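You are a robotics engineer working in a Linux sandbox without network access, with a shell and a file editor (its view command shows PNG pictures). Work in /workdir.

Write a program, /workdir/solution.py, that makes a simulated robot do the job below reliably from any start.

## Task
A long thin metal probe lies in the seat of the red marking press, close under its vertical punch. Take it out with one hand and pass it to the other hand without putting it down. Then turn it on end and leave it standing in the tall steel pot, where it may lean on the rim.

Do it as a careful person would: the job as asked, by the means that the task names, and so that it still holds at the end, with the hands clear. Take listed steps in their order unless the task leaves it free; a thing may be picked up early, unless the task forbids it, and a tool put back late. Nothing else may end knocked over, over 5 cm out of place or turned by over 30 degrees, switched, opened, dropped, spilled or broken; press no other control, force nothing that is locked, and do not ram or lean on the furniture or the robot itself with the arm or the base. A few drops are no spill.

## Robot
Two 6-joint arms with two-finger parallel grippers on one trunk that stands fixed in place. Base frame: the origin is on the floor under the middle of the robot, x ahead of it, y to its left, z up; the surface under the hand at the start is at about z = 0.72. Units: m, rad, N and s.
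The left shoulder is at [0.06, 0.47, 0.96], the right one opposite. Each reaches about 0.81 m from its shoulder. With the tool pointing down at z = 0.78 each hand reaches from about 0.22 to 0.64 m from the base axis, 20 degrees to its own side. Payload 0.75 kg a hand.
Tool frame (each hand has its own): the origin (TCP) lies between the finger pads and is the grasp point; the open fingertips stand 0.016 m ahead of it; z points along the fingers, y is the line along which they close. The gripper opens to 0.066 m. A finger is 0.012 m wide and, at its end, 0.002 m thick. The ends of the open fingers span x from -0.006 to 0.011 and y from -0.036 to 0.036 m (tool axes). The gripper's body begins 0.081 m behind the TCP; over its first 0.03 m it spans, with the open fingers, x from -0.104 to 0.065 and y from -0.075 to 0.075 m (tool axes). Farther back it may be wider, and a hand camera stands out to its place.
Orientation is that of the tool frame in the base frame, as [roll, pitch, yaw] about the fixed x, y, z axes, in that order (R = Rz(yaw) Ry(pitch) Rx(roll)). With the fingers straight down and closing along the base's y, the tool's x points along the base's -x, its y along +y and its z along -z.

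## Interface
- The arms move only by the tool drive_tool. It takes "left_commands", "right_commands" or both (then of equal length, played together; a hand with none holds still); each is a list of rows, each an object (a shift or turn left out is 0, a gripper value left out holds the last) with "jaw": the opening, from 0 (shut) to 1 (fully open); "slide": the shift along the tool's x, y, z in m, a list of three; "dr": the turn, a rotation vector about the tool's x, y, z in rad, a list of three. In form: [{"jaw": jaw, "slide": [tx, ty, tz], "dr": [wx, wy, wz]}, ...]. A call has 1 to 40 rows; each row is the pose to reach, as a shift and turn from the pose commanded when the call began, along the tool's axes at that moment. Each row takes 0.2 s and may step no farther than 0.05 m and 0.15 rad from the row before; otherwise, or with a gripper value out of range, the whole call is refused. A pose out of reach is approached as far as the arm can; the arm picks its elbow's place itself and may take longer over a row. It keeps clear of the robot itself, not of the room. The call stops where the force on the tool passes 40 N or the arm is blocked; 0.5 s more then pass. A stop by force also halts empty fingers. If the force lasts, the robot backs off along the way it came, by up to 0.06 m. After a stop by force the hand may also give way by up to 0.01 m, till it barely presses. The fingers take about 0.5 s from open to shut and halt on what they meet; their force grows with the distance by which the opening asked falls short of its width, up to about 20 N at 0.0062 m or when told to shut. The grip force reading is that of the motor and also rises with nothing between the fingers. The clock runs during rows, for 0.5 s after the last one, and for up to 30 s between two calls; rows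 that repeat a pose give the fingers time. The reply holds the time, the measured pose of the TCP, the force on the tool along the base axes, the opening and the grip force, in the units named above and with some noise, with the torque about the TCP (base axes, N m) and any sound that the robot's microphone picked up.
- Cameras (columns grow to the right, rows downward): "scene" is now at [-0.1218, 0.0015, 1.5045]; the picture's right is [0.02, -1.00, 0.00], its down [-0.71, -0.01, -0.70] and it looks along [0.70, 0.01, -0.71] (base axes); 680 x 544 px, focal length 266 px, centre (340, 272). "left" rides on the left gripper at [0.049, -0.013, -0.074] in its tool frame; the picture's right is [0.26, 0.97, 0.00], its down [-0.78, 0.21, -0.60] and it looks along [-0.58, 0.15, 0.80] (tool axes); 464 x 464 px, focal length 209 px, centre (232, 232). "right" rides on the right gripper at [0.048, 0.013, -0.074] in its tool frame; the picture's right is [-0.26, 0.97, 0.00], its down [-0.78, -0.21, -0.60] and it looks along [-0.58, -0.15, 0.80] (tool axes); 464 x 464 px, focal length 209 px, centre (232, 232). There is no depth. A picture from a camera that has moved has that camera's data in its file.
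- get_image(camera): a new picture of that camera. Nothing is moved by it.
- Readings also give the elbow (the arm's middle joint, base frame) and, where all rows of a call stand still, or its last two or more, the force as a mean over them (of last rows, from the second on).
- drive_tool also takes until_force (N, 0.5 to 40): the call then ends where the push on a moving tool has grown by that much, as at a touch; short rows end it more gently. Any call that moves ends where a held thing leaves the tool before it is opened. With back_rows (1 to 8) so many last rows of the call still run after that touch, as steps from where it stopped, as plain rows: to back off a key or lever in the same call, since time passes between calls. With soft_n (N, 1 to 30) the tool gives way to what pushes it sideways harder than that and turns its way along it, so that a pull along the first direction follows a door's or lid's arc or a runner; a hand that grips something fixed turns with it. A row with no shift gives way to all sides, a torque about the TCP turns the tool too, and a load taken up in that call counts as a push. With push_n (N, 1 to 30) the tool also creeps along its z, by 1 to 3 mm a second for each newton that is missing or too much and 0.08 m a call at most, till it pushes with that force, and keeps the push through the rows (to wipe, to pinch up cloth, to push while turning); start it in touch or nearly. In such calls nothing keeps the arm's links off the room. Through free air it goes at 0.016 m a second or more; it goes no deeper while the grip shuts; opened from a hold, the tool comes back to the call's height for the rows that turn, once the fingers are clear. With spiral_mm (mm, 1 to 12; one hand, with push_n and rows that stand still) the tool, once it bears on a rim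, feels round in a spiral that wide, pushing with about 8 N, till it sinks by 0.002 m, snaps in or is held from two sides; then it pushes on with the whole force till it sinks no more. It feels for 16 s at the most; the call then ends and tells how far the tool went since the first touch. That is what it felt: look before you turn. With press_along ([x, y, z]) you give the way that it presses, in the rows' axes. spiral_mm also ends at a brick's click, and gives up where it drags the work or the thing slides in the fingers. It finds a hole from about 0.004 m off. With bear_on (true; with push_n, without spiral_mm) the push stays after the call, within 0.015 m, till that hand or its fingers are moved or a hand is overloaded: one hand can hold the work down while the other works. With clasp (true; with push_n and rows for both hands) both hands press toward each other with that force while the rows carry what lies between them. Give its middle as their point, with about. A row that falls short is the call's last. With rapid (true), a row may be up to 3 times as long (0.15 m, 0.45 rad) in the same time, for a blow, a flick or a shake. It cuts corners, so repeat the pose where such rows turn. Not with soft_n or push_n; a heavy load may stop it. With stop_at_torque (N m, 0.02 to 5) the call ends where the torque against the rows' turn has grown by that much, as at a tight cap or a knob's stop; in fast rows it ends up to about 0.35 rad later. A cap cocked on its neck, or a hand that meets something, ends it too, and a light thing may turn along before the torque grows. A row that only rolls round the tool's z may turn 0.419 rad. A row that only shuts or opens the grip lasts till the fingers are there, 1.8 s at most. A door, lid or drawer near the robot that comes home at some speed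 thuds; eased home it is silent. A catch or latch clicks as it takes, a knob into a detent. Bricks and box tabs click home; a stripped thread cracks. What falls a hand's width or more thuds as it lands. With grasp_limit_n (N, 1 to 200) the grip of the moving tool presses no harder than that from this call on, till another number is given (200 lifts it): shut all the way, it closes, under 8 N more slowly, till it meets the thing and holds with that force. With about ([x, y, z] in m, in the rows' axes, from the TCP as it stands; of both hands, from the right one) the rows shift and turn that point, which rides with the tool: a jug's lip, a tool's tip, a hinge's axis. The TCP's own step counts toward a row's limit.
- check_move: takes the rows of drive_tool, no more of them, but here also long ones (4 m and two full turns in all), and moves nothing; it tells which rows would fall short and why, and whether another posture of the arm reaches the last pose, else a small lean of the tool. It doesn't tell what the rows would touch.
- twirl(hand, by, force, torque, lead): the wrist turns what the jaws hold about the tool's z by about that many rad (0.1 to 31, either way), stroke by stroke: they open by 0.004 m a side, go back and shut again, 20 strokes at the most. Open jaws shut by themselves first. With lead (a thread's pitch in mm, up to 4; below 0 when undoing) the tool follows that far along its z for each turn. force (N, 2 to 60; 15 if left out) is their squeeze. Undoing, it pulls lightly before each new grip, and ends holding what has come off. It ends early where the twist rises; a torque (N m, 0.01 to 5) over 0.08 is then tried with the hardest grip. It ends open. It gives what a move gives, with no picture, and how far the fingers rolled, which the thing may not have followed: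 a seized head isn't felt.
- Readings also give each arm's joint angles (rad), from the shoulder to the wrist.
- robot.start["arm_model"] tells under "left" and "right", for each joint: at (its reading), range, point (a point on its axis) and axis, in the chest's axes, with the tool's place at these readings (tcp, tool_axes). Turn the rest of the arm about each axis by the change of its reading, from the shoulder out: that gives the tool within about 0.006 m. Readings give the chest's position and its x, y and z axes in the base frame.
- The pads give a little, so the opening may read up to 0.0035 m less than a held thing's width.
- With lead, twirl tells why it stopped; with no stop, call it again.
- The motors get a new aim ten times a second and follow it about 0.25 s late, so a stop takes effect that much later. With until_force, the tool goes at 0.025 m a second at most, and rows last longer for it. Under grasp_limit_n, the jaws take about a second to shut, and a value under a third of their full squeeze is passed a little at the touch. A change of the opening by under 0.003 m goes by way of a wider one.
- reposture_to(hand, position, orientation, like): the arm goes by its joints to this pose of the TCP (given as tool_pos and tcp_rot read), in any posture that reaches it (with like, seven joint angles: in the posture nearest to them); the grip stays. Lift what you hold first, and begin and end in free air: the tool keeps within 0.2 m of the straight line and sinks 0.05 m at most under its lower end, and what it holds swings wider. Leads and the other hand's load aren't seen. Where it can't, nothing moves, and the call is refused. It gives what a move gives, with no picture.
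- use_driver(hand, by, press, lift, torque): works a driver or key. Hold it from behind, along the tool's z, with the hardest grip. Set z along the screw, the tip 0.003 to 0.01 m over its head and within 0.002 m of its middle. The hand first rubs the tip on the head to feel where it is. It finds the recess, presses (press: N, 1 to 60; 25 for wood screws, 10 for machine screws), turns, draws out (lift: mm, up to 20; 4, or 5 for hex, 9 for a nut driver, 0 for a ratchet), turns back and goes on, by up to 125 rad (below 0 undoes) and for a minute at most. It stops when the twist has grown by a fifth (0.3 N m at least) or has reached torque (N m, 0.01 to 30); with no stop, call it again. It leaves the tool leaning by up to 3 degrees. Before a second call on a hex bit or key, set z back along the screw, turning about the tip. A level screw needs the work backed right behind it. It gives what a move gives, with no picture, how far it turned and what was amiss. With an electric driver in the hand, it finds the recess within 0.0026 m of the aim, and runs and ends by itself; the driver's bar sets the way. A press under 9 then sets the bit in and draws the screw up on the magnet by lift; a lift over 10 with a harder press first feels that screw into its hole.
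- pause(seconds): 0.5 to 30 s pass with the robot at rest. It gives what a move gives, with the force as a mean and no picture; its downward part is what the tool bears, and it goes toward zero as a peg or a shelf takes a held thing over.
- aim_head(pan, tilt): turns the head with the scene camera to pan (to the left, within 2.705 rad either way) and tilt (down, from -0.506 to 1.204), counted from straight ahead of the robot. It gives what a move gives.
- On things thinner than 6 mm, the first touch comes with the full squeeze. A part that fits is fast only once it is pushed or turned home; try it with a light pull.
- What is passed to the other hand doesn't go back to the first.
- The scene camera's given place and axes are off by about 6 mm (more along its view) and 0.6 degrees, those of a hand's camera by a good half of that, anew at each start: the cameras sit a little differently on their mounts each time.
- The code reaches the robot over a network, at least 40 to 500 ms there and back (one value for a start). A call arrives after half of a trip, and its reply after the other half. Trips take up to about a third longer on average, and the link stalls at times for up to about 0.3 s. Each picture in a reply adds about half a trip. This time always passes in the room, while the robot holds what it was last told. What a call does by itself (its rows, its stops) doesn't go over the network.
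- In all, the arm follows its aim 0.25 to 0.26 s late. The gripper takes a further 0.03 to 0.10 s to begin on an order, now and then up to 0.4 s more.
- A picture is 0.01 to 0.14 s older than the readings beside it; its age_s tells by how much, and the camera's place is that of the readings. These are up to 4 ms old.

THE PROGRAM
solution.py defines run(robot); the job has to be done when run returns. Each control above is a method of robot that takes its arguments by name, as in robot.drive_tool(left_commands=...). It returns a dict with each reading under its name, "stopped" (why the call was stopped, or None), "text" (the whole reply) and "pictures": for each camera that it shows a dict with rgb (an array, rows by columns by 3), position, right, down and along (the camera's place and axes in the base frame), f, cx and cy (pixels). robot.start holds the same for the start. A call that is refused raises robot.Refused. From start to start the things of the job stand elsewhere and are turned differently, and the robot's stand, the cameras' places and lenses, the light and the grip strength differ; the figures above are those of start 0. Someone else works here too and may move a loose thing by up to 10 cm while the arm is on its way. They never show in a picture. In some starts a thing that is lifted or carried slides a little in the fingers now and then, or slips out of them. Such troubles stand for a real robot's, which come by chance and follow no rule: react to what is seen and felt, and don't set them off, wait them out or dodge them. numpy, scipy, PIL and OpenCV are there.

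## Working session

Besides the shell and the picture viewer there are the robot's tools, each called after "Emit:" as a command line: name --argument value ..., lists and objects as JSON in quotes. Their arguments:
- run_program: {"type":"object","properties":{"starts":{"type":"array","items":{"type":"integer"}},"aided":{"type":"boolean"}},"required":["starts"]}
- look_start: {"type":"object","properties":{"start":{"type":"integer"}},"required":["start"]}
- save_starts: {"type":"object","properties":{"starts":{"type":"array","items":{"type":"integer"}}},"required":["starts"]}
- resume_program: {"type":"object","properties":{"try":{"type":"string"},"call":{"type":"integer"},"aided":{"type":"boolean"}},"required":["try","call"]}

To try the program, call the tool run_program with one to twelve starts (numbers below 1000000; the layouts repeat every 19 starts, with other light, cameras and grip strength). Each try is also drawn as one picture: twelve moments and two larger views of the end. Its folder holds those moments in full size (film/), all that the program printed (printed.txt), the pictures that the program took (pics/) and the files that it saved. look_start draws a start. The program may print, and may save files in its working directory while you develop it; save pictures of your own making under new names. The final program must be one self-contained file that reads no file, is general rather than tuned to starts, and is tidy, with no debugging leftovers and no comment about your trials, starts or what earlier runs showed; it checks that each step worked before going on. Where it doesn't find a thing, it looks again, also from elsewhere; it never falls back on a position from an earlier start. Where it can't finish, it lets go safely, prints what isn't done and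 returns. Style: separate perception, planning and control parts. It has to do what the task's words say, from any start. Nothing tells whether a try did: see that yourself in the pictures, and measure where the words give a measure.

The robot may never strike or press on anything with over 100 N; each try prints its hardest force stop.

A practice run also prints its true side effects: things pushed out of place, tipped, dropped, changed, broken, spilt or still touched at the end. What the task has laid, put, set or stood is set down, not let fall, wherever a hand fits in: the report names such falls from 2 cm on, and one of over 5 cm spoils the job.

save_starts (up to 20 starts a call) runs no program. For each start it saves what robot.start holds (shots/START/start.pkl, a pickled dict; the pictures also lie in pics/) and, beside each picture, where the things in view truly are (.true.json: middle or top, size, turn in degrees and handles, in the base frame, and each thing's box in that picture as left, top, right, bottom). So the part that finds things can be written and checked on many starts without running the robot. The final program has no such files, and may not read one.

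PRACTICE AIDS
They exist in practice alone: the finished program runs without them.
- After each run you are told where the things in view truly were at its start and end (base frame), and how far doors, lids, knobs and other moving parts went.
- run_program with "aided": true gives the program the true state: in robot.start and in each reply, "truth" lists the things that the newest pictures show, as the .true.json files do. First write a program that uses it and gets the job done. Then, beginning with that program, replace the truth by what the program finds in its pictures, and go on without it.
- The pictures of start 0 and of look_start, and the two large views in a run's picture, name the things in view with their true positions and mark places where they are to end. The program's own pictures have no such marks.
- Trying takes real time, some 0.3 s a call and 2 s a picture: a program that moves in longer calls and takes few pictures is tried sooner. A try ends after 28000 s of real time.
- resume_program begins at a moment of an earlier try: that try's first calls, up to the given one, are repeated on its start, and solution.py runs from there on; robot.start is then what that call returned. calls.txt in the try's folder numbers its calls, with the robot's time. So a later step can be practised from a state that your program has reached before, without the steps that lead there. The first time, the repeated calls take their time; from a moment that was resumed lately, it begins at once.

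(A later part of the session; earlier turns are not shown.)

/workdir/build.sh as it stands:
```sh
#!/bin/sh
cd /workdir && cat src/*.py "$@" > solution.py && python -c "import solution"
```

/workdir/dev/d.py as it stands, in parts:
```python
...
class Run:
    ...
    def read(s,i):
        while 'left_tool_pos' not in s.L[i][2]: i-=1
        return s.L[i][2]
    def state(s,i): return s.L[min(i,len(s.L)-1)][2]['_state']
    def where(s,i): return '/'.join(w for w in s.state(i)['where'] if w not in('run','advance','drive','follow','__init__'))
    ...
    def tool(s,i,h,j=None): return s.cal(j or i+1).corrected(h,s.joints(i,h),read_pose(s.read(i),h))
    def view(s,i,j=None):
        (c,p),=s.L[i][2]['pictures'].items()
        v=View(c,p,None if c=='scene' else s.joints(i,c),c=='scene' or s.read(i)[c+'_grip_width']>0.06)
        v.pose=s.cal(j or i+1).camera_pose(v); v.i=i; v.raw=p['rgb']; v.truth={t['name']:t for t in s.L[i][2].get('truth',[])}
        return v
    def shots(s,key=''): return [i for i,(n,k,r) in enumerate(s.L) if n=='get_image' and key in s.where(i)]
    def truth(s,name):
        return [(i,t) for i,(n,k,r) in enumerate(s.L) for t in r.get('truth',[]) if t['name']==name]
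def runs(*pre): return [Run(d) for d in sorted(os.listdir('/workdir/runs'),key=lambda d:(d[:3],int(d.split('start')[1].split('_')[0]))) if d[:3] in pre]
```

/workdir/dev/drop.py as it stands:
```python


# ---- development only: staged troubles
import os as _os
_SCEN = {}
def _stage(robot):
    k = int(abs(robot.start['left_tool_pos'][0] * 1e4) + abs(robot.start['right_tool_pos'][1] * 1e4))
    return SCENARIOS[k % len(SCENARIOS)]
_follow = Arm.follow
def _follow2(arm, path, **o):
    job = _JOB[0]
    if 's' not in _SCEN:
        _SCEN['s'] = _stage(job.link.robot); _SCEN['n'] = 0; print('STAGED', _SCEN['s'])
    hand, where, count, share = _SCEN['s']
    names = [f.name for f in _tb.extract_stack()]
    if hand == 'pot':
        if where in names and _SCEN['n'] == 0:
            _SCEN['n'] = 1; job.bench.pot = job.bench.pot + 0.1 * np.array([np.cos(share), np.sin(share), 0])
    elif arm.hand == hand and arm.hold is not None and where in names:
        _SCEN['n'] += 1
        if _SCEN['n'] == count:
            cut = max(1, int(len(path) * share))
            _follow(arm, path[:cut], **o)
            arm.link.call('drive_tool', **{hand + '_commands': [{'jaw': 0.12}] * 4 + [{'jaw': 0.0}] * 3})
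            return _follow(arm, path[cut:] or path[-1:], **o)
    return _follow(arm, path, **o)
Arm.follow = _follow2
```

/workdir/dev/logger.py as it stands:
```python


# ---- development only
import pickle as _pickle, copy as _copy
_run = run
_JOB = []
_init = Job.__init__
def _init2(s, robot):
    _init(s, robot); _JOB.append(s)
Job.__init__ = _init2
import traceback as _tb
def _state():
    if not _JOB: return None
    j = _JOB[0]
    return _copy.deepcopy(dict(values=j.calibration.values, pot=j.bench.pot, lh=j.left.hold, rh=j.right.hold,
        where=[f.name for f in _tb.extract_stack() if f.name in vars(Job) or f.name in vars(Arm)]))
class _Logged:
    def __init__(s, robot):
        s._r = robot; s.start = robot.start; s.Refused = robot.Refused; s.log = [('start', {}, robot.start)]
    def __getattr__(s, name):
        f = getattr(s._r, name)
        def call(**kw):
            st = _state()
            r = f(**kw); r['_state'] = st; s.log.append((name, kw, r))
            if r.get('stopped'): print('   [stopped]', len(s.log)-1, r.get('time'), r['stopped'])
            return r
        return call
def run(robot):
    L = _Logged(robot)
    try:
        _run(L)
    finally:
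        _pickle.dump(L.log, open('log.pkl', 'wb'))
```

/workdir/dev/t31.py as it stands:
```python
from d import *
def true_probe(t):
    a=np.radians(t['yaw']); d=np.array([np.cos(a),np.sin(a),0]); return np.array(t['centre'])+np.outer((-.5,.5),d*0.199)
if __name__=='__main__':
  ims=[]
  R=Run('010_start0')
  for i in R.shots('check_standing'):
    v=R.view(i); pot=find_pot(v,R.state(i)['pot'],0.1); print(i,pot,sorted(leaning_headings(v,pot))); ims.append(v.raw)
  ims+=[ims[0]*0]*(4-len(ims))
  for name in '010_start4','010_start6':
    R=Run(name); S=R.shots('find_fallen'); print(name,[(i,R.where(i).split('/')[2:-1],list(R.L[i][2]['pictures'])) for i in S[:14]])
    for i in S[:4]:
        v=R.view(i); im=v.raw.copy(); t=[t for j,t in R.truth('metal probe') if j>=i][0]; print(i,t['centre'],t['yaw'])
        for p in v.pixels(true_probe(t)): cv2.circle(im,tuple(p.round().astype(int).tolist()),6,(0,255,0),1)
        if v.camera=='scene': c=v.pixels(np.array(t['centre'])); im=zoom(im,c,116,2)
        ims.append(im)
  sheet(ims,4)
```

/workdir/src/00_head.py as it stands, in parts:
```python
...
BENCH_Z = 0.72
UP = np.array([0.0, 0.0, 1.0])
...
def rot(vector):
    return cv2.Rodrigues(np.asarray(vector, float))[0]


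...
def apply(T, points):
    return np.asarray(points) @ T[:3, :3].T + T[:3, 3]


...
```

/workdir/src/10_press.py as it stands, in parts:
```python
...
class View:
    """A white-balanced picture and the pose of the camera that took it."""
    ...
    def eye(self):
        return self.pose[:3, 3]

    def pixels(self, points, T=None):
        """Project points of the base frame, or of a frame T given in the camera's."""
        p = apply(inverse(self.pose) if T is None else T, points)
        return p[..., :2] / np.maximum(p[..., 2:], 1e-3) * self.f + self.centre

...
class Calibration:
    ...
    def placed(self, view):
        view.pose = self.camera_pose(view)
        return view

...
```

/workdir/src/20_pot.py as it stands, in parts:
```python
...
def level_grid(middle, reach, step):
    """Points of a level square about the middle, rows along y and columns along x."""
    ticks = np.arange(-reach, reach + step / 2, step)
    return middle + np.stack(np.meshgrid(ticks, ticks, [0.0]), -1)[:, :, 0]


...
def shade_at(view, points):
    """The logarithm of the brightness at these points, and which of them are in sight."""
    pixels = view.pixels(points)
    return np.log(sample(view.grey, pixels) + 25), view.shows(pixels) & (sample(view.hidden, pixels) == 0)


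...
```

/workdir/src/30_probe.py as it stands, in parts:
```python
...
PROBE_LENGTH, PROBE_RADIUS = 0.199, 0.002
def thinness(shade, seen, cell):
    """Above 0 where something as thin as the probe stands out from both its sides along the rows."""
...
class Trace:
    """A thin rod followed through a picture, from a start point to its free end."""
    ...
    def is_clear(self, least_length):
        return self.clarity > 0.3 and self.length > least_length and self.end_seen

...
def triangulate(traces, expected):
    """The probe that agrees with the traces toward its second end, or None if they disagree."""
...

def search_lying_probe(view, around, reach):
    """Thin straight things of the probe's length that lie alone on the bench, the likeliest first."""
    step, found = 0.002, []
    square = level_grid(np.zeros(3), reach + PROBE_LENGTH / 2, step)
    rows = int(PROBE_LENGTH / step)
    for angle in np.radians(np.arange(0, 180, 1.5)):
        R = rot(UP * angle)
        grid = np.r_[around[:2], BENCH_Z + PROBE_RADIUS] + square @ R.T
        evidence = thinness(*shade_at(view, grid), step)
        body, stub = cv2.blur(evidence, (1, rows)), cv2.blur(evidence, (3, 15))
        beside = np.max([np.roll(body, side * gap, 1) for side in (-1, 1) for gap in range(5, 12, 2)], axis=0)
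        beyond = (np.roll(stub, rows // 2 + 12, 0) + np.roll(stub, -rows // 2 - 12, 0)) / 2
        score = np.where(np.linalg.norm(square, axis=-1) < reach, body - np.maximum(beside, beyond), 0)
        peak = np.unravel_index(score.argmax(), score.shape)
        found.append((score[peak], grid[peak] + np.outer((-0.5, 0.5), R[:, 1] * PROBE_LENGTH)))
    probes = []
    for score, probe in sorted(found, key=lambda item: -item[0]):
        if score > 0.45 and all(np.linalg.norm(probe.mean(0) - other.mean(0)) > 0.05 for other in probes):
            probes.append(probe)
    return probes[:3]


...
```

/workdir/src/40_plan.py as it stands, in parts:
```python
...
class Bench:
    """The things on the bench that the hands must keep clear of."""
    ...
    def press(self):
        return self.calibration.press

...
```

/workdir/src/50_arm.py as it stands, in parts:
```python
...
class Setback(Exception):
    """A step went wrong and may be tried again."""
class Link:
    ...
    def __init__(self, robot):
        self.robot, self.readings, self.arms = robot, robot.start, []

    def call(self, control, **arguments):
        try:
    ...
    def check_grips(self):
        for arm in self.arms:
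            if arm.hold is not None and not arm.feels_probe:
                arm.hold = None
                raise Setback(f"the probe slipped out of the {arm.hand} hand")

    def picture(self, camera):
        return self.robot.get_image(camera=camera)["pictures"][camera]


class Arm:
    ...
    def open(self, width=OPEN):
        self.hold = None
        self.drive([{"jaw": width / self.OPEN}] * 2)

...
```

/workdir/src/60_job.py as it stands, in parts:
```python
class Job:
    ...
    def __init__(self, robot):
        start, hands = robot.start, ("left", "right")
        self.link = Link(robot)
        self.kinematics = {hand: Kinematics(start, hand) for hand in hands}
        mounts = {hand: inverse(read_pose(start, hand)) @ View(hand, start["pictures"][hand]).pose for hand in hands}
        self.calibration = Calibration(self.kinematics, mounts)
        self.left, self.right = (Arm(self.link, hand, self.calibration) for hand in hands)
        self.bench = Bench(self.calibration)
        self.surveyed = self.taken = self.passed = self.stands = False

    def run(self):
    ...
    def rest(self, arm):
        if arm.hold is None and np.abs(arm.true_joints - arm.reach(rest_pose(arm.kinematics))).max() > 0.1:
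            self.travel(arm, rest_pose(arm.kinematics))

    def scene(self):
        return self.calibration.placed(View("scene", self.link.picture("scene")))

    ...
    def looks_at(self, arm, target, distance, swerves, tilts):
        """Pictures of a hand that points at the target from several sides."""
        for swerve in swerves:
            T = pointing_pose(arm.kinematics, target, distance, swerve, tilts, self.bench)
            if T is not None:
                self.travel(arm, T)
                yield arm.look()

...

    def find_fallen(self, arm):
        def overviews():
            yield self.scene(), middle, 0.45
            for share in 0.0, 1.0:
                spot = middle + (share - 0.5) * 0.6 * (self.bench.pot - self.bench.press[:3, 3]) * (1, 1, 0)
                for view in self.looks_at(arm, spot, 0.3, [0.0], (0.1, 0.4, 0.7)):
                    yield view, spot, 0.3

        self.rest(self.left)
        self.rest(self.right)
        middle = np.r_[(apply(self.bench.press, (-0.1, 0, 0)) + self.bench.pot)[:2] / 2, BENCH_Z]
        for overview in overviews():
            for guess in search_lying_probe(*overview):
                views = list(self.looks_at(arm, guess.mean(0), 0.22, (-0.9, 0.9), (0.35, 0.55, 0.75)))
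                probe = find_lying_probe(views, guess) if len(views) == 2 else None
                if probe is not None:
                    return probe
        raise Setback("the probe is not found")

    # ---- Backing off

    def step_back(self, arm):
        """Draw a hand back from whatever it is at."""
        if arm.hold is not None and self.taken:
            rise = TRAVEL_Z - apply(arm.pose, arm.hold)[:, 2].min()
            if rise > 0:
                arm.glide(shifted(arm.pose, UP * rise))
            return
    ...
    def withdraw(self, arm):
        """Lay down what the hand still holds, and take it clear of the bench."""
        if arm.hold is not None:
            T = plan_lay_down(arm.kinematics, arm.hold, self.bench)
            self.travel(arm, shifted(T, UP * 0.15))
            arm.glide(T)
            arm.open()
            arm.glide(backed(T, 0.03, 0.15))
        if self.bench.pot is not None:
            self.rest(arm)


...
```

View /workdir/dev/v.png

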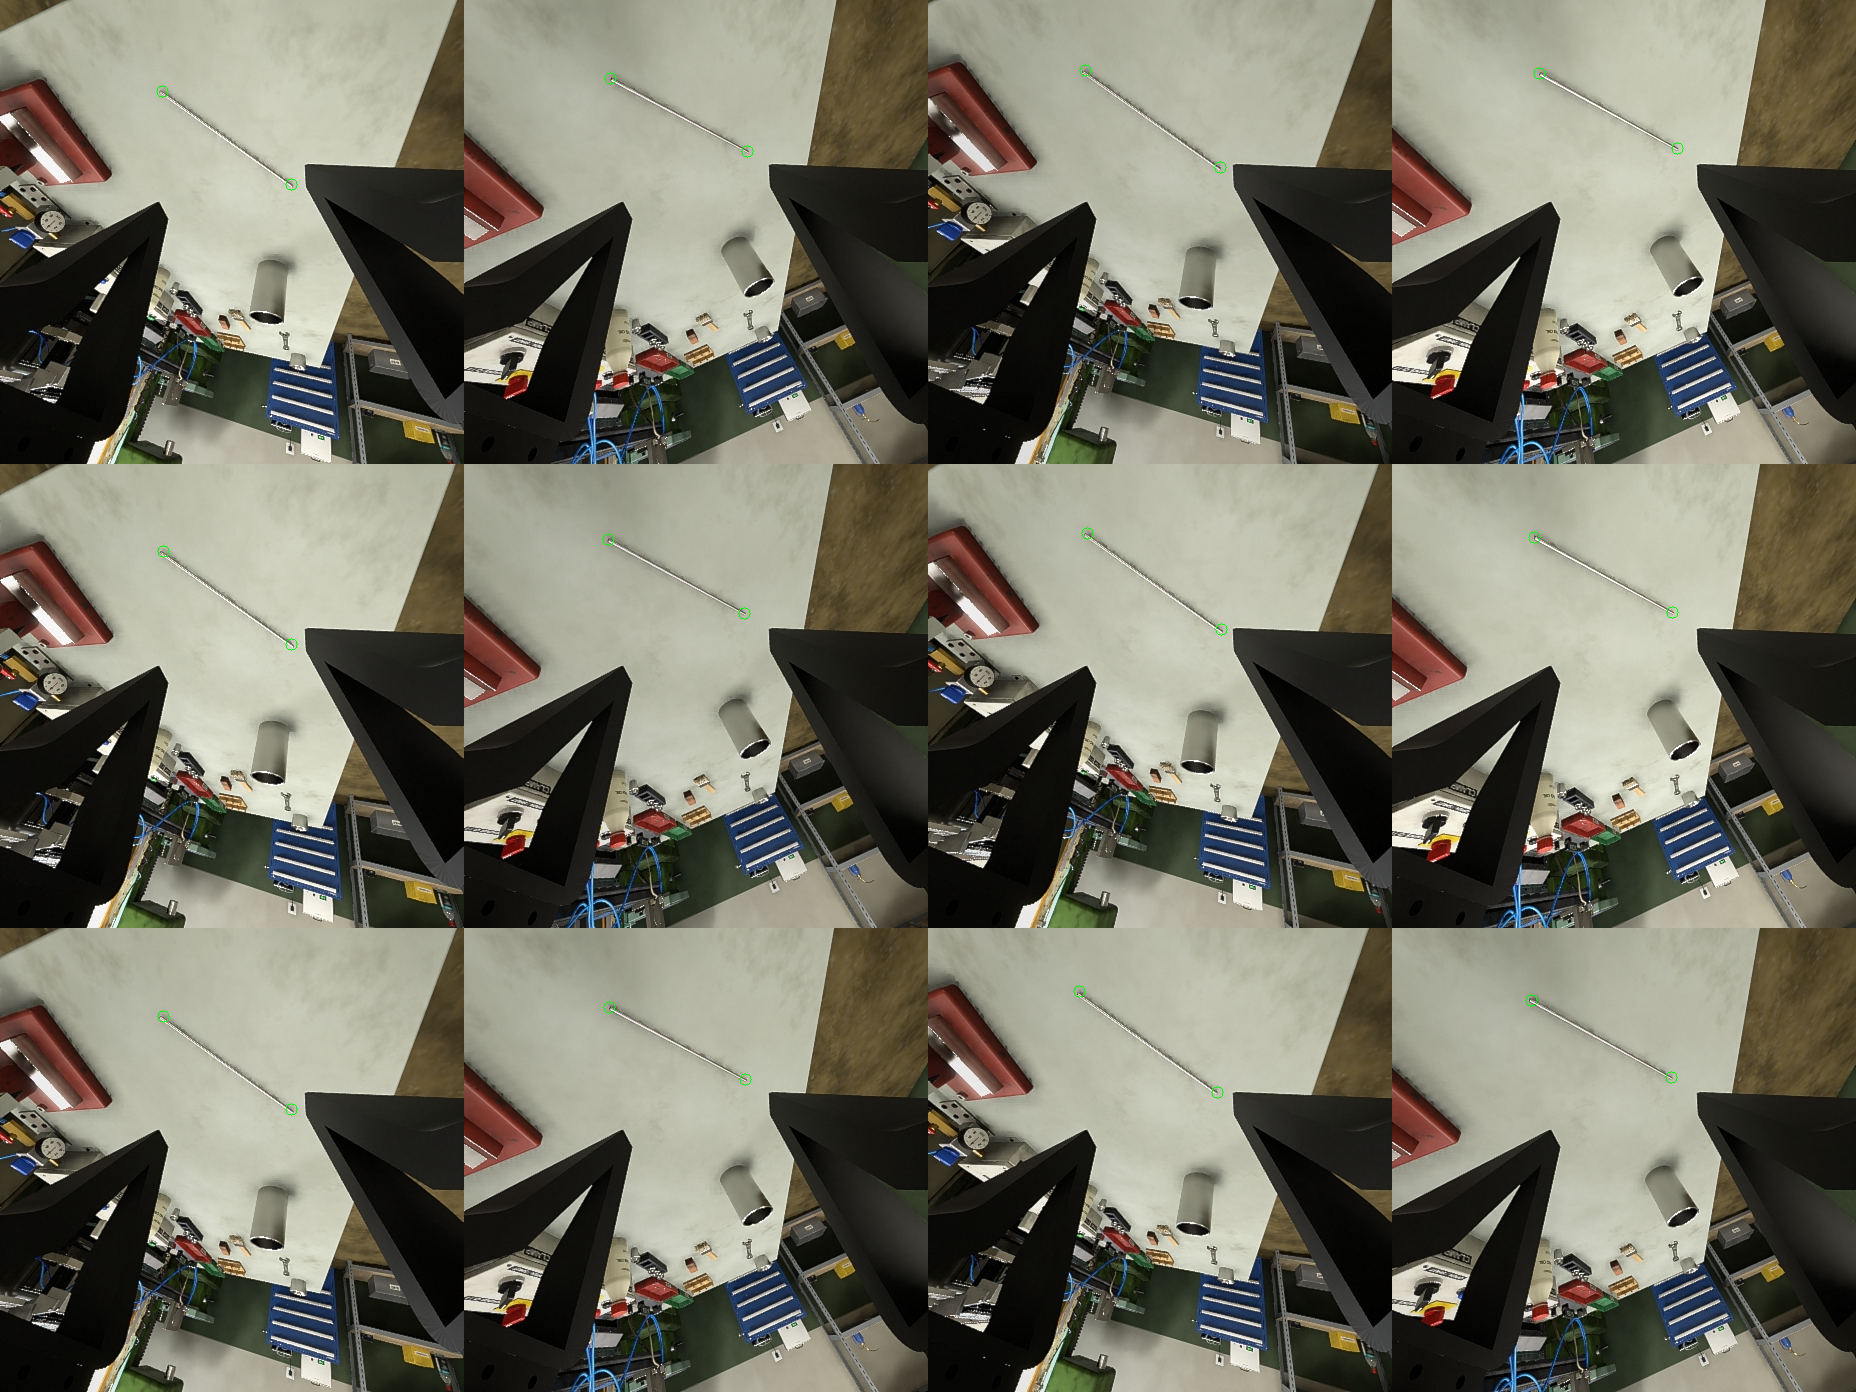

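```bash
cd /workdir && python - <<'EOF'
p='src/30_probe.py'; s=open(p).read()
a=s.index('def search_lying_probe')
s=s[:a]+'''def search_lying_probe(view, earlier, around, reach):
    """Thin straight things of the probe's length that have come to lie on the bench since the earlier picture."""
    step, found = 0.002, []
    square = level_grid(np.zeros(3), reach + PROBE_LENGTH / 2, step)
    rows, distance = int(PROBE_LENGTH / step), np.linalg.norm(square, axis=-1)
    for angle in np.radians(np.arange(0, 180, 1.5)):
        R = rot(UP * angle)
        grid = np.r_[around[:2], BENCH_Z + PROBE_RADIUS] + square @ R.T
        evidence, old = (thinness(*shade_at(picture, grid), step) for picture in (view, earlier))
        body, stub = cv2.blur(evidence, (1, rows)), cv2.blur(evidence, (3, 15))
        beside = np.max([np.roll(body, side * gap, 1) for side in (-1, 1) for gap in range(5, 12, 2)], axis=0)
        beyond = (np.roll(stub, rows // 2 + 12, 0) + np.roll(stub, -rows // 2 - 12, 0)) / 2
        old = cv2.dilate(cv2.blur(old, (1, rows)), np.ones((1, 5), np.uint8))
        score = np.where(distance < reach, body - np.max([beside, beyond, old], axis=0) - 0.3 * distance, 0)
        peak = np.unravel_index(score.argmax(), score.shape)
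        found.append((score[peak], grid[peak] + np.outer((-0.5, 0.5), R[:, 1] * PROBE_LENGTH)))
    probes = []
    for score, probe in sorted(found, key=lambda item: -item[0]):
        if score > 0.25 and all(np.linalg.norm(probe.mean(0) - other.mean(0)) > 0.05 for other in probes):
            probes.append(probe)
            if DEBUG: print('     cand',round(score,2),probe.mean(0))
    return probes[:3]


def find_lying_probe(views, expected):
    """The probe at rest, from close pictures, or None unless two show each end and the length is right."""
    tips = []
    for ends in expected[::-1], expected:
        start = ends[0] + 0.25 * (ends[1] - ends[0])
        traces = [Trace(view, start, ends[1], beyond=0.06, offset=0.025, slope=0.15) for view in views]
        traces = [trace for trace in traces if trace.is_clear(0.1)]
        probe = triangulate(traces, ends) if len(traces) > 1 else None
        if probe is None:
            return None
        tips.append(probe[1])
    return np.array(tips) if abs(np.linalg.norm(tips[1] - tips[0]) - PROBE_LENGTH) < 0.015 else None


'''
open(p,'w').write(s)
EOF
cd dev && cat > t34.py <<'EOF'
from t31 import *
import time, d
d.DEBUG=1
for R in runs('010'):
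    S=R.shots('find_fallen'); 
    if not S: continue
    i=S[0]; t=[t for j,t in R.truth('metal probe') if j>=i][0]; tp=true_probe(t)
    k=max(j for j in range(1,i) if R.state(j)['lh'] is not None or R.state(j)['rh'] is not None); st=R.state(k); h='left' if st['lh'] is not None else 'right'
    held=apply(R.tool(k,h),st[h[0]+'h']).mean(0); e=R.view(R.shots('survey')[0],i)
    O=[j for j in S if R.L[j][2]['pictures'].keys()=={'scene'}][:1]+[j for j in S if R.view(j).eye[2]>1.03 and R.view(j).camera!='scene'][:2]
    for j in O:
        v=R.view(j); print(R.name,j,v.camera,e.camera,'true',tp.mean(0),'held',held, 'px',v.pixels(tp).ravel().round()); t0=time.time(); C=search_lying_probe(v,e,held,0.45); print('     ',round(time.time()-t0,1))
EOF
python t34.py
```

```text
010_start1 54 scene scene true [ 0.503 -0.281  0.722] held [0.363 0.035 0.965] px [397. 288. 457. 289.]
     cand 0.84 [ 0.501 -0.281  0.722]
     cand 0.44 [ 0.5   -0.191  0.722]
     cand 0.26 [ 0.491 -0.14   0.722]
      5.9
010_start3 50 scene scene true [ 0.594 -0.171  0.722] held [ 0.57  -0.125  0.916] px [369. 253. 412. 282.]
     cand 1.0 [ 0.609 -0.161  0.722]
     cand 0.47 [ 0.554 -0.217  0.722]
     cand 0.38 [ 0.66  -0.115  0.722]
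      6.0
010_start4 67 scene scene true [0.348 0.399 0.722] held [0.305 0.234 0.956] px [169. 319. 231. 334.]
     cand 1.28 [0.346 0.401 0.722]
     cand 0.54 [0.365 0.463 0.722]
     cand 0.42 [0.326 0.313 0.722]
      6.2
010_start4 72 left scene true [0.348 0.399 0.722] held [0.305 0.234 0.956] px [ 770. -329.  419.  -85.]
     cand 0.45 [0.418 0.189 0.722]
     cand 0.39 [0.407 0.337 0.722]
     cand 0.38 [0.423 0.277 0.722]
     cand 0.33 [0.422 0.137 0.722]
     cand 0.3 [0.507 0.337 0.722]
     cand 0.3 [0.348 0.225 0.722]
     cand 0.27 [0.367 0.144 0.722]
      5.8
010_start4 98 left scene true [0.348 0.399 0.722] held [0.305 0.234 0.956] px [ 774. -333.  420.  -87.]
     cand 0.43 [0.418 0.189 0.722]
     cand 0.38 [0.407 0.337 0.722]
     cand 0.38 [0.421 0.277 0.722]
     cand 0.32 [0.349 0.226 0.722]
     cand 0.31 [0.507 0.339 0.722]
     cand 0.3 [0.426 0.137 0.722]
     cand 0.26 [0.364 0.139 0.722]
      5.6
010_start6 52 scene scene true [ 0.509 -0.008  0.722] held [ 0.517 -0.012  0.97 ] px [315. 280. 367. 279.]
     cand 0.85 [ 0.509 -0.008  0.722]
     cand 0.57 [0.51  0.048 0.722]
     cand 0.32 [ 0.519 -0.094  0.722]
      6.1
010_start6 67 right scene true [ 0.509 -0.008  0.722] held [ 0.517 -0.012  0.97 ] px [404.  60. 272.  -2.]
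     cand 1.36 [ 0.518 -0.007  0.722]
     cand 0.61 [0.513 0.051 0.722]
     cand 0.49 [ 0.676 -0.247  0.722]
     cand 0.47 [ 0.513 -0.084  0.722]
     cand 0.37 [ 0.632 -0.212  0.722]
     cand 0.29 [ 0.78  -0.258  0.722]
     cand 0.25 [ 0.756 -0.147  0.722]
      5.7
010_start6 115 right scene true [ 0.509 -0.008  0.722] held [ 0.517 -0.012  0.97 ] px [401.  60. 268.  -1.]
     cand 1.39 [ 0.518 -0.007  0.722]
     cand 0.6 [0.514 0.045 0.722]
     cand 0.52 [ 0.514 -0.08   0.722]
     cand 0.5 [ 0.695 -0.228  0.722]
     cand 0.44 [ 0.732 -0.184  0.722]
     cand 0.35 [ 0.632 -0.212  0.722]
     cand 0.29 [ 0.824 -0.31   0.722]
     cand 0.27 [ 0.781 -0.26   0.722]
      5.8
010_start13 62 scene scene true [0.409 0.011 0.722] held [0.373 0.175 1.003] px [305. 309. 375. 317.]
     cand 1.13 [0.416 0.017 0.722]
     cand 0.58 [0.42  0.089 0.722]
     cand 0.39 [ 0.402 -0.055  0.722]
     cand 0.29 [0.419 0.15  0.722]
      6.2
```

```bash
cd /workdir && python - <<'EOF'
p='src/30_probe.py'; s=open(p).read()
s=s.replace("            if DEBUG: print('     cand',round(score,2),probe.mean(0))\n","")
s=s.replace("if score > 0.25 and all(np.linalg.norm(probe.mean(0) - other.mean(0)) > 0.05 for other in probes):","if score > 0.4 and all(np.linalg.norm(probe.mean(0) - other.mean(0)) > 0.1 for other in probes):")
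open(p,'w').write(s)
p='src/50_arm.py'; s=open(p).read()
s=s.replace('''        self.robot, self.readings, self.arms = robot, robot.start, []
''','''        self.robot, self.readings, self.arms = robot, robot.start, []
        self.last_held = None   # where the probe's middle was when a hand last had it
''')
s=s.replace('''            if arm.hold is not None and not arm.feels_probe:
                arm.hold = None
                raise Setback(f"the probe slipped out of the {arm.hand} hand")
''','''            if arm.hold is not None:
                self.last_held = apply(arm.pose, arm.hold.mean(0))
                if not arm.feels_probe:
                    arm.hold = None
                    raise Setback(f"the probe slipped out of the {arm.hand} hand")
''')
open(p,'w').write(s)
p='src/60_job.py'; s=open(p).read()
a=s.index('    def find_fallen'); b=s.index('    # ---- Backing off')
s=s[:a]+'''    def find_fallen(self, arm):
        """Search the bench from the head, then from the hand, and measure what is found from close by."""
        def overviews():
            yield self.scene()
            for side in 0.0, -0.2, 0.2:
                yield from self.looks_at(arm, spot + (-0.1, side, 0), 0.3, [0.0], (0.1, 0.4, 0.7))

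        self.rest(self.left)
        self.rest(self.right)
        spot = self.bench.press[:3, 3] if self.link.last_held is None else self.link.last_held
        spot = np.r_[spot[:2], BENCH_Z]
        for overview in overviews():
            for guess in search_lying_probe(overview, self.calibration.placed(self.first_scene), spot, 0.45):
                views = []
                for view in self.looks_at(arm, guess.mean(0), 0.24, (-0.9, 0.9, 0.0), (0.35, 0.55, 0.75)):
                    views.append(view)
                    probe = find_lying_probe(views, guess)
                    if probe is not None:
                        return probe
        raise Setback("the probe is not found")

'''+s[b:]
s=s.replace('''        self.bench = Bench(self.calibration)
''','''        self.bench = Bench(self.calibration)
        self.first_scene = View("scene", start["pictures"]["scene"])
''')
open(p,'w').write(s)
EOF
cat > dev/sc.py <<'EOF'
SCENARIOS = [('right','offer',1,0.3),('right','offer',1,1.0),('left','bring_over_pot',1,0.1),('left','bring_over_pot',1,0.6),('left','bring_over_pot',2,0.9),('right','take_out',3,0.5)]
EOF
./build.sh dev/logger.py dev/drop.py dev/sc.py
```

```text
(no output)
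```

Emit:
run_program --starts '[0,4,6,5,8,11]' --aided true

```text
start 0: the program ran to its end; ended at 204 s after 102 calls; force stops 0; side effects: none; picture: runs/011_start0/film.png
truly, at the start (base frame, m): metal probe middle [0.63, -0.185, 0.762], turned -90.0 degrees; steel pot middle [0.477, 0.102, 0.775], turned -72.0 degrees; press lever middle [0.634, -0.219, 1.01], turned to -0.0 degrees (shut 0.0, open 85.0); press ram middle [0.63, -0.185, 0.892], slid to -0.0 (shut 0.0, open 0.038); lid middle [0.665, 0.018, 0.863], turned -90.0 degrees; oil bottle middle [0.665, 0.018, 0.794], turned -90.0 degrees
truly, at the end (base frame, m): metal probe middle [0.497, 0.104, 0.815], turned -179.0 degrees; steel pot middle [0.477, 0.102, 0.775], turned -72.0 degrees; spanner middle [0.335, 0.675, 0.725], turned -90.0 degrees; chip brush middle [0.483, 0.51, 0.727], turned -84.0 degrees; oilstone middle [0.56, 0.55, 0.731], turned -95.0 degrees
truly, parts that move: press lever turns from 0 (shut) to 85 (open) degrees: -0 at the start, -0 to -0 on the way, -0 at the end; press ram slides from 0 (shut) to 38 (open) mm: -0 at the start, -0 to -0 on the way, -0 at the end; left bench drawer slides from 0 (shut) to 340 (open) mm: 0 at the start, 0 to 0 on the way, 0 at the end; spindle speed dial turns from 0 (shut) to 120 (open) degrees: 60 at the start, 60 to 60 on the way, 60 at the end; emergency stop slides from 0 (shut) to 8 (open) mm: 0 at the start, 0 to 0 on the way, 0 at the end; probe feed button slides from 0 (shut) to 4 (open) mm: -0 at the start, -0 to -0 on the way, -0 at the end; clamp valve turns from 0 (shut) to 60 (open) degrees: 0 at the start, 0 to 0 on the way, 0 at the end; spindle stop button slides from 0 (shut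) to 4 (open) mm: -0 at the start, -0 to -0 on the way, -0 at the end
STAGED ('left', 'bring_over_pot', 1, 0.6)
Setback: the probe slipped out of the left hand.
Done: the probe stands in the pot.

start 4: the program ran to its end; ended at 508 s after 233 calls; force stops 0; side effects: blank was dropped, not set down; picture: runs/011_start4/film.png
truly, at the start (base frame, m): metal probe middle [0.58, -0.435, 0.762], turned -90.0 degrees; steel pot middle [0.34, 0.171, 0.775], turned 31.0 degrees; lid middle [0.615, 0.04, 0.863], turned -90.0 degrees; press lever middle [0.584, -0.469, 1.01], turned to -0.0 degrees (shut 0.0, open 85.0); oil bottle middle [0.615, 0.04, 0.794], turned -90.0 degrees; chip brush middle [0.433, 0.26, 0.727], turned -84.0 degrees; press ram middle [0.58, -0.435, 0.892], slid to -0.0 (shut 0.0, open 0.038); collet middle [0.6, 0.11, 0.738], turned -90.0 degrees; collet middle [0.6, 0.217, 0.741], turned -90.0 degrees; oilstone middle [0.51, 0.3, 0.731], turned -95.0 degrees; emergency stop middle [0.725, 0.035, 0.824], slid to 0.0 (shut 0.0, open 0.008); collet middle [0.6, 0.253, 0.741], turned -90.0 degrees; collet rack middle [0.6, 0.235, 0.731], turned -90.0 degrees; spindle stop button middle [0.72, 0.095, 0.804], slid to -0.0 (shut 0.0, open 0.004); spindle start button middle [0.72, 0.145, 0.804], slid to -0.0 (shut 0.0, open 0.004); spindle speed dial middle [0.722, -0.04, 0.807], turned to 60.0 degrees (shut 0.0, open 120.0)
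truly, at the end (base frame, m): metal probe middle [0.339, 0.366, 0.722], turned -104.0 degrees; steel pot middle [0.34, 0.171, 0.775], turned 31.0 degrees; press lever middle [0.584, -0.469, 1.01], turned to -0.0 degrees (shut 0.0, open 85.0); steel cup middle [0.235, 0.625, 0.745], turned -90.0 degrees; press ram middle [0.58, -0.435, 0.892], slid to -0.0 (shut 0.0, open 0.038); spanner middle [0.285, 0.425, 0.725], turned -90.0 degrees; probe rest middle [0.545, 0.57, 0.736], turned -90.0 degrees
truly, parts that move: press lever turns from 0 (shut) to 85 (open) degrees: -0 at the start, -0 to -0 on the way, -0 at the end; press ram slides from 0 (shut) to 38 (open) mm: -0 at the start, -0 to -0 on the way, -0 at the end; emergency stop slides from 0 (shut) to 8 (open) mm: 0 at the start, 0 to 0 on the way, 0 at the end; spindle stop button slides from 0 (shut) to 4 (open) mm: -0 at the start, -0 to -0 on the way, -0 at the end; spindle start button slides from 0 (shut) to 4 (open) mm: -0 at the start, -0 to -0 on the way, -0 at the end; spindle speed dial turns from 0 (shut) to 120 (open) degrees: 60 at the start, 60 to 60 on the way, 60 at the end; probe feed button slides from 0 (shut) to 4 (open) mm: -0 at the start, -0 to -0 on the way, -0 at the end; clamp valve turns from 0 (shut) to 60 (open) degrees: 0 at the start, 0 to 0 on the way, 0 at the end
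STAGED ('left', 'bring_over_pot', 2, 0.9)
Setback: the probe slipped out of the left hand.
Setback: the left hand missed the probe.
Setback: the left hand missed the probe.
Setback: the left hand missed the probe.
Setback: the left hand missed the probe.
Setback: the left hand missed the probe.
Setback: the left hand missed the probe.
Setback: the left hand missed the probe.
Not done: standing it in the pot.

start 6: the program ran to its end; ended at 207 s after 98 calls; force stops 0; side effects: none; picture: runs/011_start6/film.png
truly, at the start (base frame, m): metal probe middle [0.668, -0.223, 0.762], turned -135.0 degrees; steel pot middle [0.697, 0.214, 0.775], turned -34.0 degrees
truly, at the end (base frame, m): metal probe middle [0.681, 0.226, 0.815], turned -35.0 degrees; steel pot middle [0.697, 0.214, 0.775], turned -34.0 degrees
truly, parts that move: press lever turns from 0 (shut) to 85 (open) degrees: -0 at the start, -0 to -0 on the way, -0 at the end; press ram slides from 0 (shut) to 38 (open) mm: -0 at the start, -0 to -0 on the way, -0 at the end; air supply valve turns from 0 (shut) to 90 (open) degrees: 90 at the start, 90 to 90 on the way, 90 at the end; right bench drawer slides from 0 (shut) to 340 (open) mm: 0 at the start, 0 to 0 on the way, 0 at the end; pressure knob turns from 0 (shut) to 180 (open) degrees: 90 at the start, 90 to 90 on the way, 90 at the end; clamp valve turns from 0 (shut) to 60 (open) degrees: 0 at the start, 0 to 0 on the way, 0 at the end; probe feed button slides from 0 (shut) to 4 (open) mm: -0 at the start, -0 to -0 on the way, -0 at the end; left bench drawer slides from 0 (shut) to 340 (open) mm: 0 at the start, 0 to 0 on the way, 0 at the end
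STAGED ('right', 'offer', 1, 1.0)
Setback: the probe slipped out of the right hand.
Done: the probe stands in the pot.

start 5: the program ran to its end; ended at 465 s after 219 calls; force stops 0; side effects: blank was dropped, not set down; picture: runs/011_start5/film.png
truly, at the start (base frame, m): metal probe middle [0.63, -0.385, 0.762], turned -90.0 degrees; steel pot middle [0.406, 0.303, 0.775], turned 177.0 degrees; chip brush middle [0.483, 0.31, 0.727], turned -84.0 degrees; lid middle [0.665, 0.092, 0.863], turned -90.0 degrees; press ram middle [0.63, -0.385, 0.892], slid to -0.0 (shut 0.0, open 0.038); oil bottle middle [0.665, 0.092, 0.794], turned -90.0 degrees; press lever middle [0.634, -0.419, 1.01], turned to -0.0 degrees (shut 0.0, open 85.0); oilstone middle [0.56, 0.35, 0.731], turned -95.0 degrees; collet middle [0.65, 0.162, 0.738], turned -90.0 degrees; left bench drawer middle [0.332, 0.277, 0.603], slid to 0.0 (shut 0.0, open 0.34); spanner middle [0.335, 0.475, 0.725], turned -90.0 degrees; collet middle [0.65, 0.269, 0.741], turned -90.0 degrees
truly, at the end (base frame, m): metal probe middle [0.268, 0.164, 0.722], turned 30.0 degrees; steel pot middle [0.406, 0.303, 0.775], turned 177.0 degrees; oilstone middle [0.56, 0.35, 0.731], turned -95.0 degrees; chip brush middle [0.483, 0.31, 0.727], turned -84.0 degrees; spanner middle [0.335, 0.475, 0.725], turned -90.0 degrees; collet middle [0.65, 0.342, 0.741], turned -90.0 degrees; collet middle [0.65, 0.306, 0.741], turned -90.0 degrees; probe rest middle [0.595, 0.62, 0.736], turned -90.0 degrees; collet rack middle [0.65, 0.287, 0.731], turned -90.0 degrees; collet middle [0.65, 0.269, 0.741], turned -90.0 degrees; parts tray middle [0.725, 0.435, 0.734], turned -90.0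 degrees; rod offcut middle [0.72, 0.5, 0.726], turned -110.0 degrees; rod offcut middle [0.728, 0.44, 0.726], turned -85.0 degrees; rod offcut middle [0.72, 0.38, 0.726], turned -60.0 degrees; steel cup middle [0.285, 0.675, 0.745], turned -90.0 degrees; press lever middle [0.634, -0.419, 1.01], turned to -0.0 degrees (shut 0.0, open 85.0)
truly, parts that move: press ram slides from 0 (shut) to 38 (open) mm: -0 at the start, -0 to -0 on the way, -0 at the end; press lever turns from 0 (shut) to 85 (open) degrees: -0 at the start, -0 to -0 on the way, -0 at the end; left bench drawer slides from 0 (shut) to 340 (open) mm: 0 at the start, 0 to 0 on the way, 0 at the end; spindle start button slides from 0 (shut) to 4 (open) mm: -0 at the start, -0 to -0 on the way, -0 at the end; spindle stop button slides from 0 (shut) to 4 (open) mm: -0 at the start, -0 to -0 on the way, -0 at the end; emergency stop slides from 0 (shut) to 8 (open) mm: 0 at the start, 0 to 0 on the way, 0 at the end; spindle speed dial turns from 0 (shut) to 120 (open) degrees: 60 at the start, 60 to 60 on the way, 60 at the end; probe feed button slides from 0 (shut) to 4 (open) mm: -0 at the start, -0 to -0 on the way, -0 at the end
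STAGED ('left', 'bring_over_pot', 2, 0.9)
Setback: the probe slipped out of the left hand.
Setback: the probe is not found.
Setback: the probe is not found.
Setback: a pose is out of the left arm's reach.
Setback: a pose is out of the left arm's reach.
Setback: a pose is out of the left arm's reach.
Setback: a pose is out of the left arm's reach.
Setback: a pose is out of the left arm's reach.
Setback: a pose is out of the left arm's reach.
Setback: a pose is out of the left arm's reach.
Setback: a pose is out of the left arm's reach.
Setback: a pose is out of the left arm's reach.
Setback: a pose is out of the left arm's reach.
Setback: a pose is out of the left arm's reach.
Not done: standing it in the pot.

start 8: the program ran to its end; ended at 555 s after 233 calls; force stops 0; side effects: none; picture: runs/011_start8/film.png
truly, at the start (base frame, m): metal probe middle [0.68, -0.235, 0.762], turned -90.0 degrees; steel pot middle [0.483, 0.215, 0.775], turned 57.0 degrees; lid middle [0.715, 0.243, 0.863], turned -90.0 degrees; right bench drawer middle [0.382, -0.038, 0.603], slid to 0.0 (shut 0.0, open 0.34)
truly, at the end (base frame, m): metal probe middle [0.42, 0.435, 0.722], turned -92.0 degrees; steel pot middle [0.483, 0.215, 0.775], turned 57.0 degrees; spanner middle [0.385, 0.625, 0.725], turned -90.0 degrees; steel cup middle [0.335, 0.825, 0.745], turned -90.0 degrees; chip brush middle [0.533, 0.46, 0.727], turned -84.0 degrees
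truly, parts that move: right bench drawer slides from 0 (shut) to 340 (open) mm: 0 at the start, 0 to 0 on the way, 0 at the end; emergency stop slides from 0 (shut) to 8 (open) mm: 0 at the start, 0 to 0 on the way, 0 at the end; spindle speed dial turns from 0 (shut) to 120 (open) degrees: 60 at the start, 60 to 60 on the way, 60 at the end; probe feed button slides from 0 (shut) to 4 (open) mm: -0 at the start, -0 to -0 on the way, -0 at the end; press ram slides from 0 (shut) to 38 (open) mm: -0 at the start, -0 to -0 on the way, -0 at the end; press lever turns from 0 (shut) to 85 (open) degrees: -0 at the start, -0 to -0 on the way, -0 at the end; clamp valve turns from 0 (shut) to 60 (open) degrees: 0 at the start, 0 to 0 on the way, 0 at the end; air supply valve turns from 0 (shut) to 90 (open) degrees: 90 at the start, 90 to 90 on the way, 90 at the end
STAGED ('left', 'bring_over_pot', 2, 0.9)
Setback: the probe slipped out of the left hand.
Setback: the left hand missed the probe.
Setback: the left hand missed the probe.
Setback: the left hand missed the probe.
Setback: the left hand missed the probe.
Setback: the left hand missed the probe.
Setback: the left hand missed the probe.
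Setback: the left hand missed the probe.
Not done: standing it in the pot.

start 11: the program ran to its end; ended at 135 s after 69 calls; force stops 0; side effects: none; picture: runs/011_start11/film.png
truly, at the start (base frame, m): metal probe middle [0.68, -0.335, 0.762], turned -90.0 degrees; steel pot middle [0.436, 0.118, 0.775], turned 136.0 degrees; press lever middle [0.684, -0.369, 1.01], turned to -0.0 degrees (shut 0.0, open 85.0); press ram middle [0.68, -0.335, 0.892], slid to -0.0 (shut 0.0, open 0.038)
truly, at the end (base frame, m): metal probe middle [0.442, 0.136, 0.816], turned -105.0 degrees; steel pot middle [0.436, 0.118, 0.775], turned 136.0 degrees; spanner middle [0.385, 0.525, 0.725], turned -90.0 degrees; steel cup middle [0.335, 0.725, 0.745], turned -90.0 degrees; press lever middle [0.684, -0.369, 1.01], turned to -0.0 degrees (shut 0.0, open 85.0)
truly, parts that move: press lever turns from 0 (shut) to 85 (open) degrees: -0 at the start, -0 to -0 on the way, -0 at the end; press ram slides from 0 (shut) to 38 (open) mm: -0 at the start, -0 to -0 on the way, -0 at the end; spindle stop button slides from 0 (shut) to 4 (open) mm: -0 at the start, -0 to -0 on the way, -0 at the end; emergency stop slides from 0 (shut) to 8 (open) mm: 0 at the start, 0 to 0 on the way, 0 at the end; spindle start button slides from 0 (shut) to 4 (open) mm: -0 at the start, -0 to -0 on the way, -0 at the end; spindle speed dial turns from 0 (shut) to 120 (open) degrees: 60 at the start, 60 to 60 on the way, 60 at the end; probe feed button slides from 0 (shut) to 4 (open) mm: -0 at the start, -0 to -0 on the way, -0 at the end; right bench drawer slides from 0 (shut) to 340 (open) mm: 0 at the start, 0 to 0 on the way, 0 at the end
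STAGED ('left', 'bring_over_pot', 1, 0.6)
Done: the probe stands in the pot.
```

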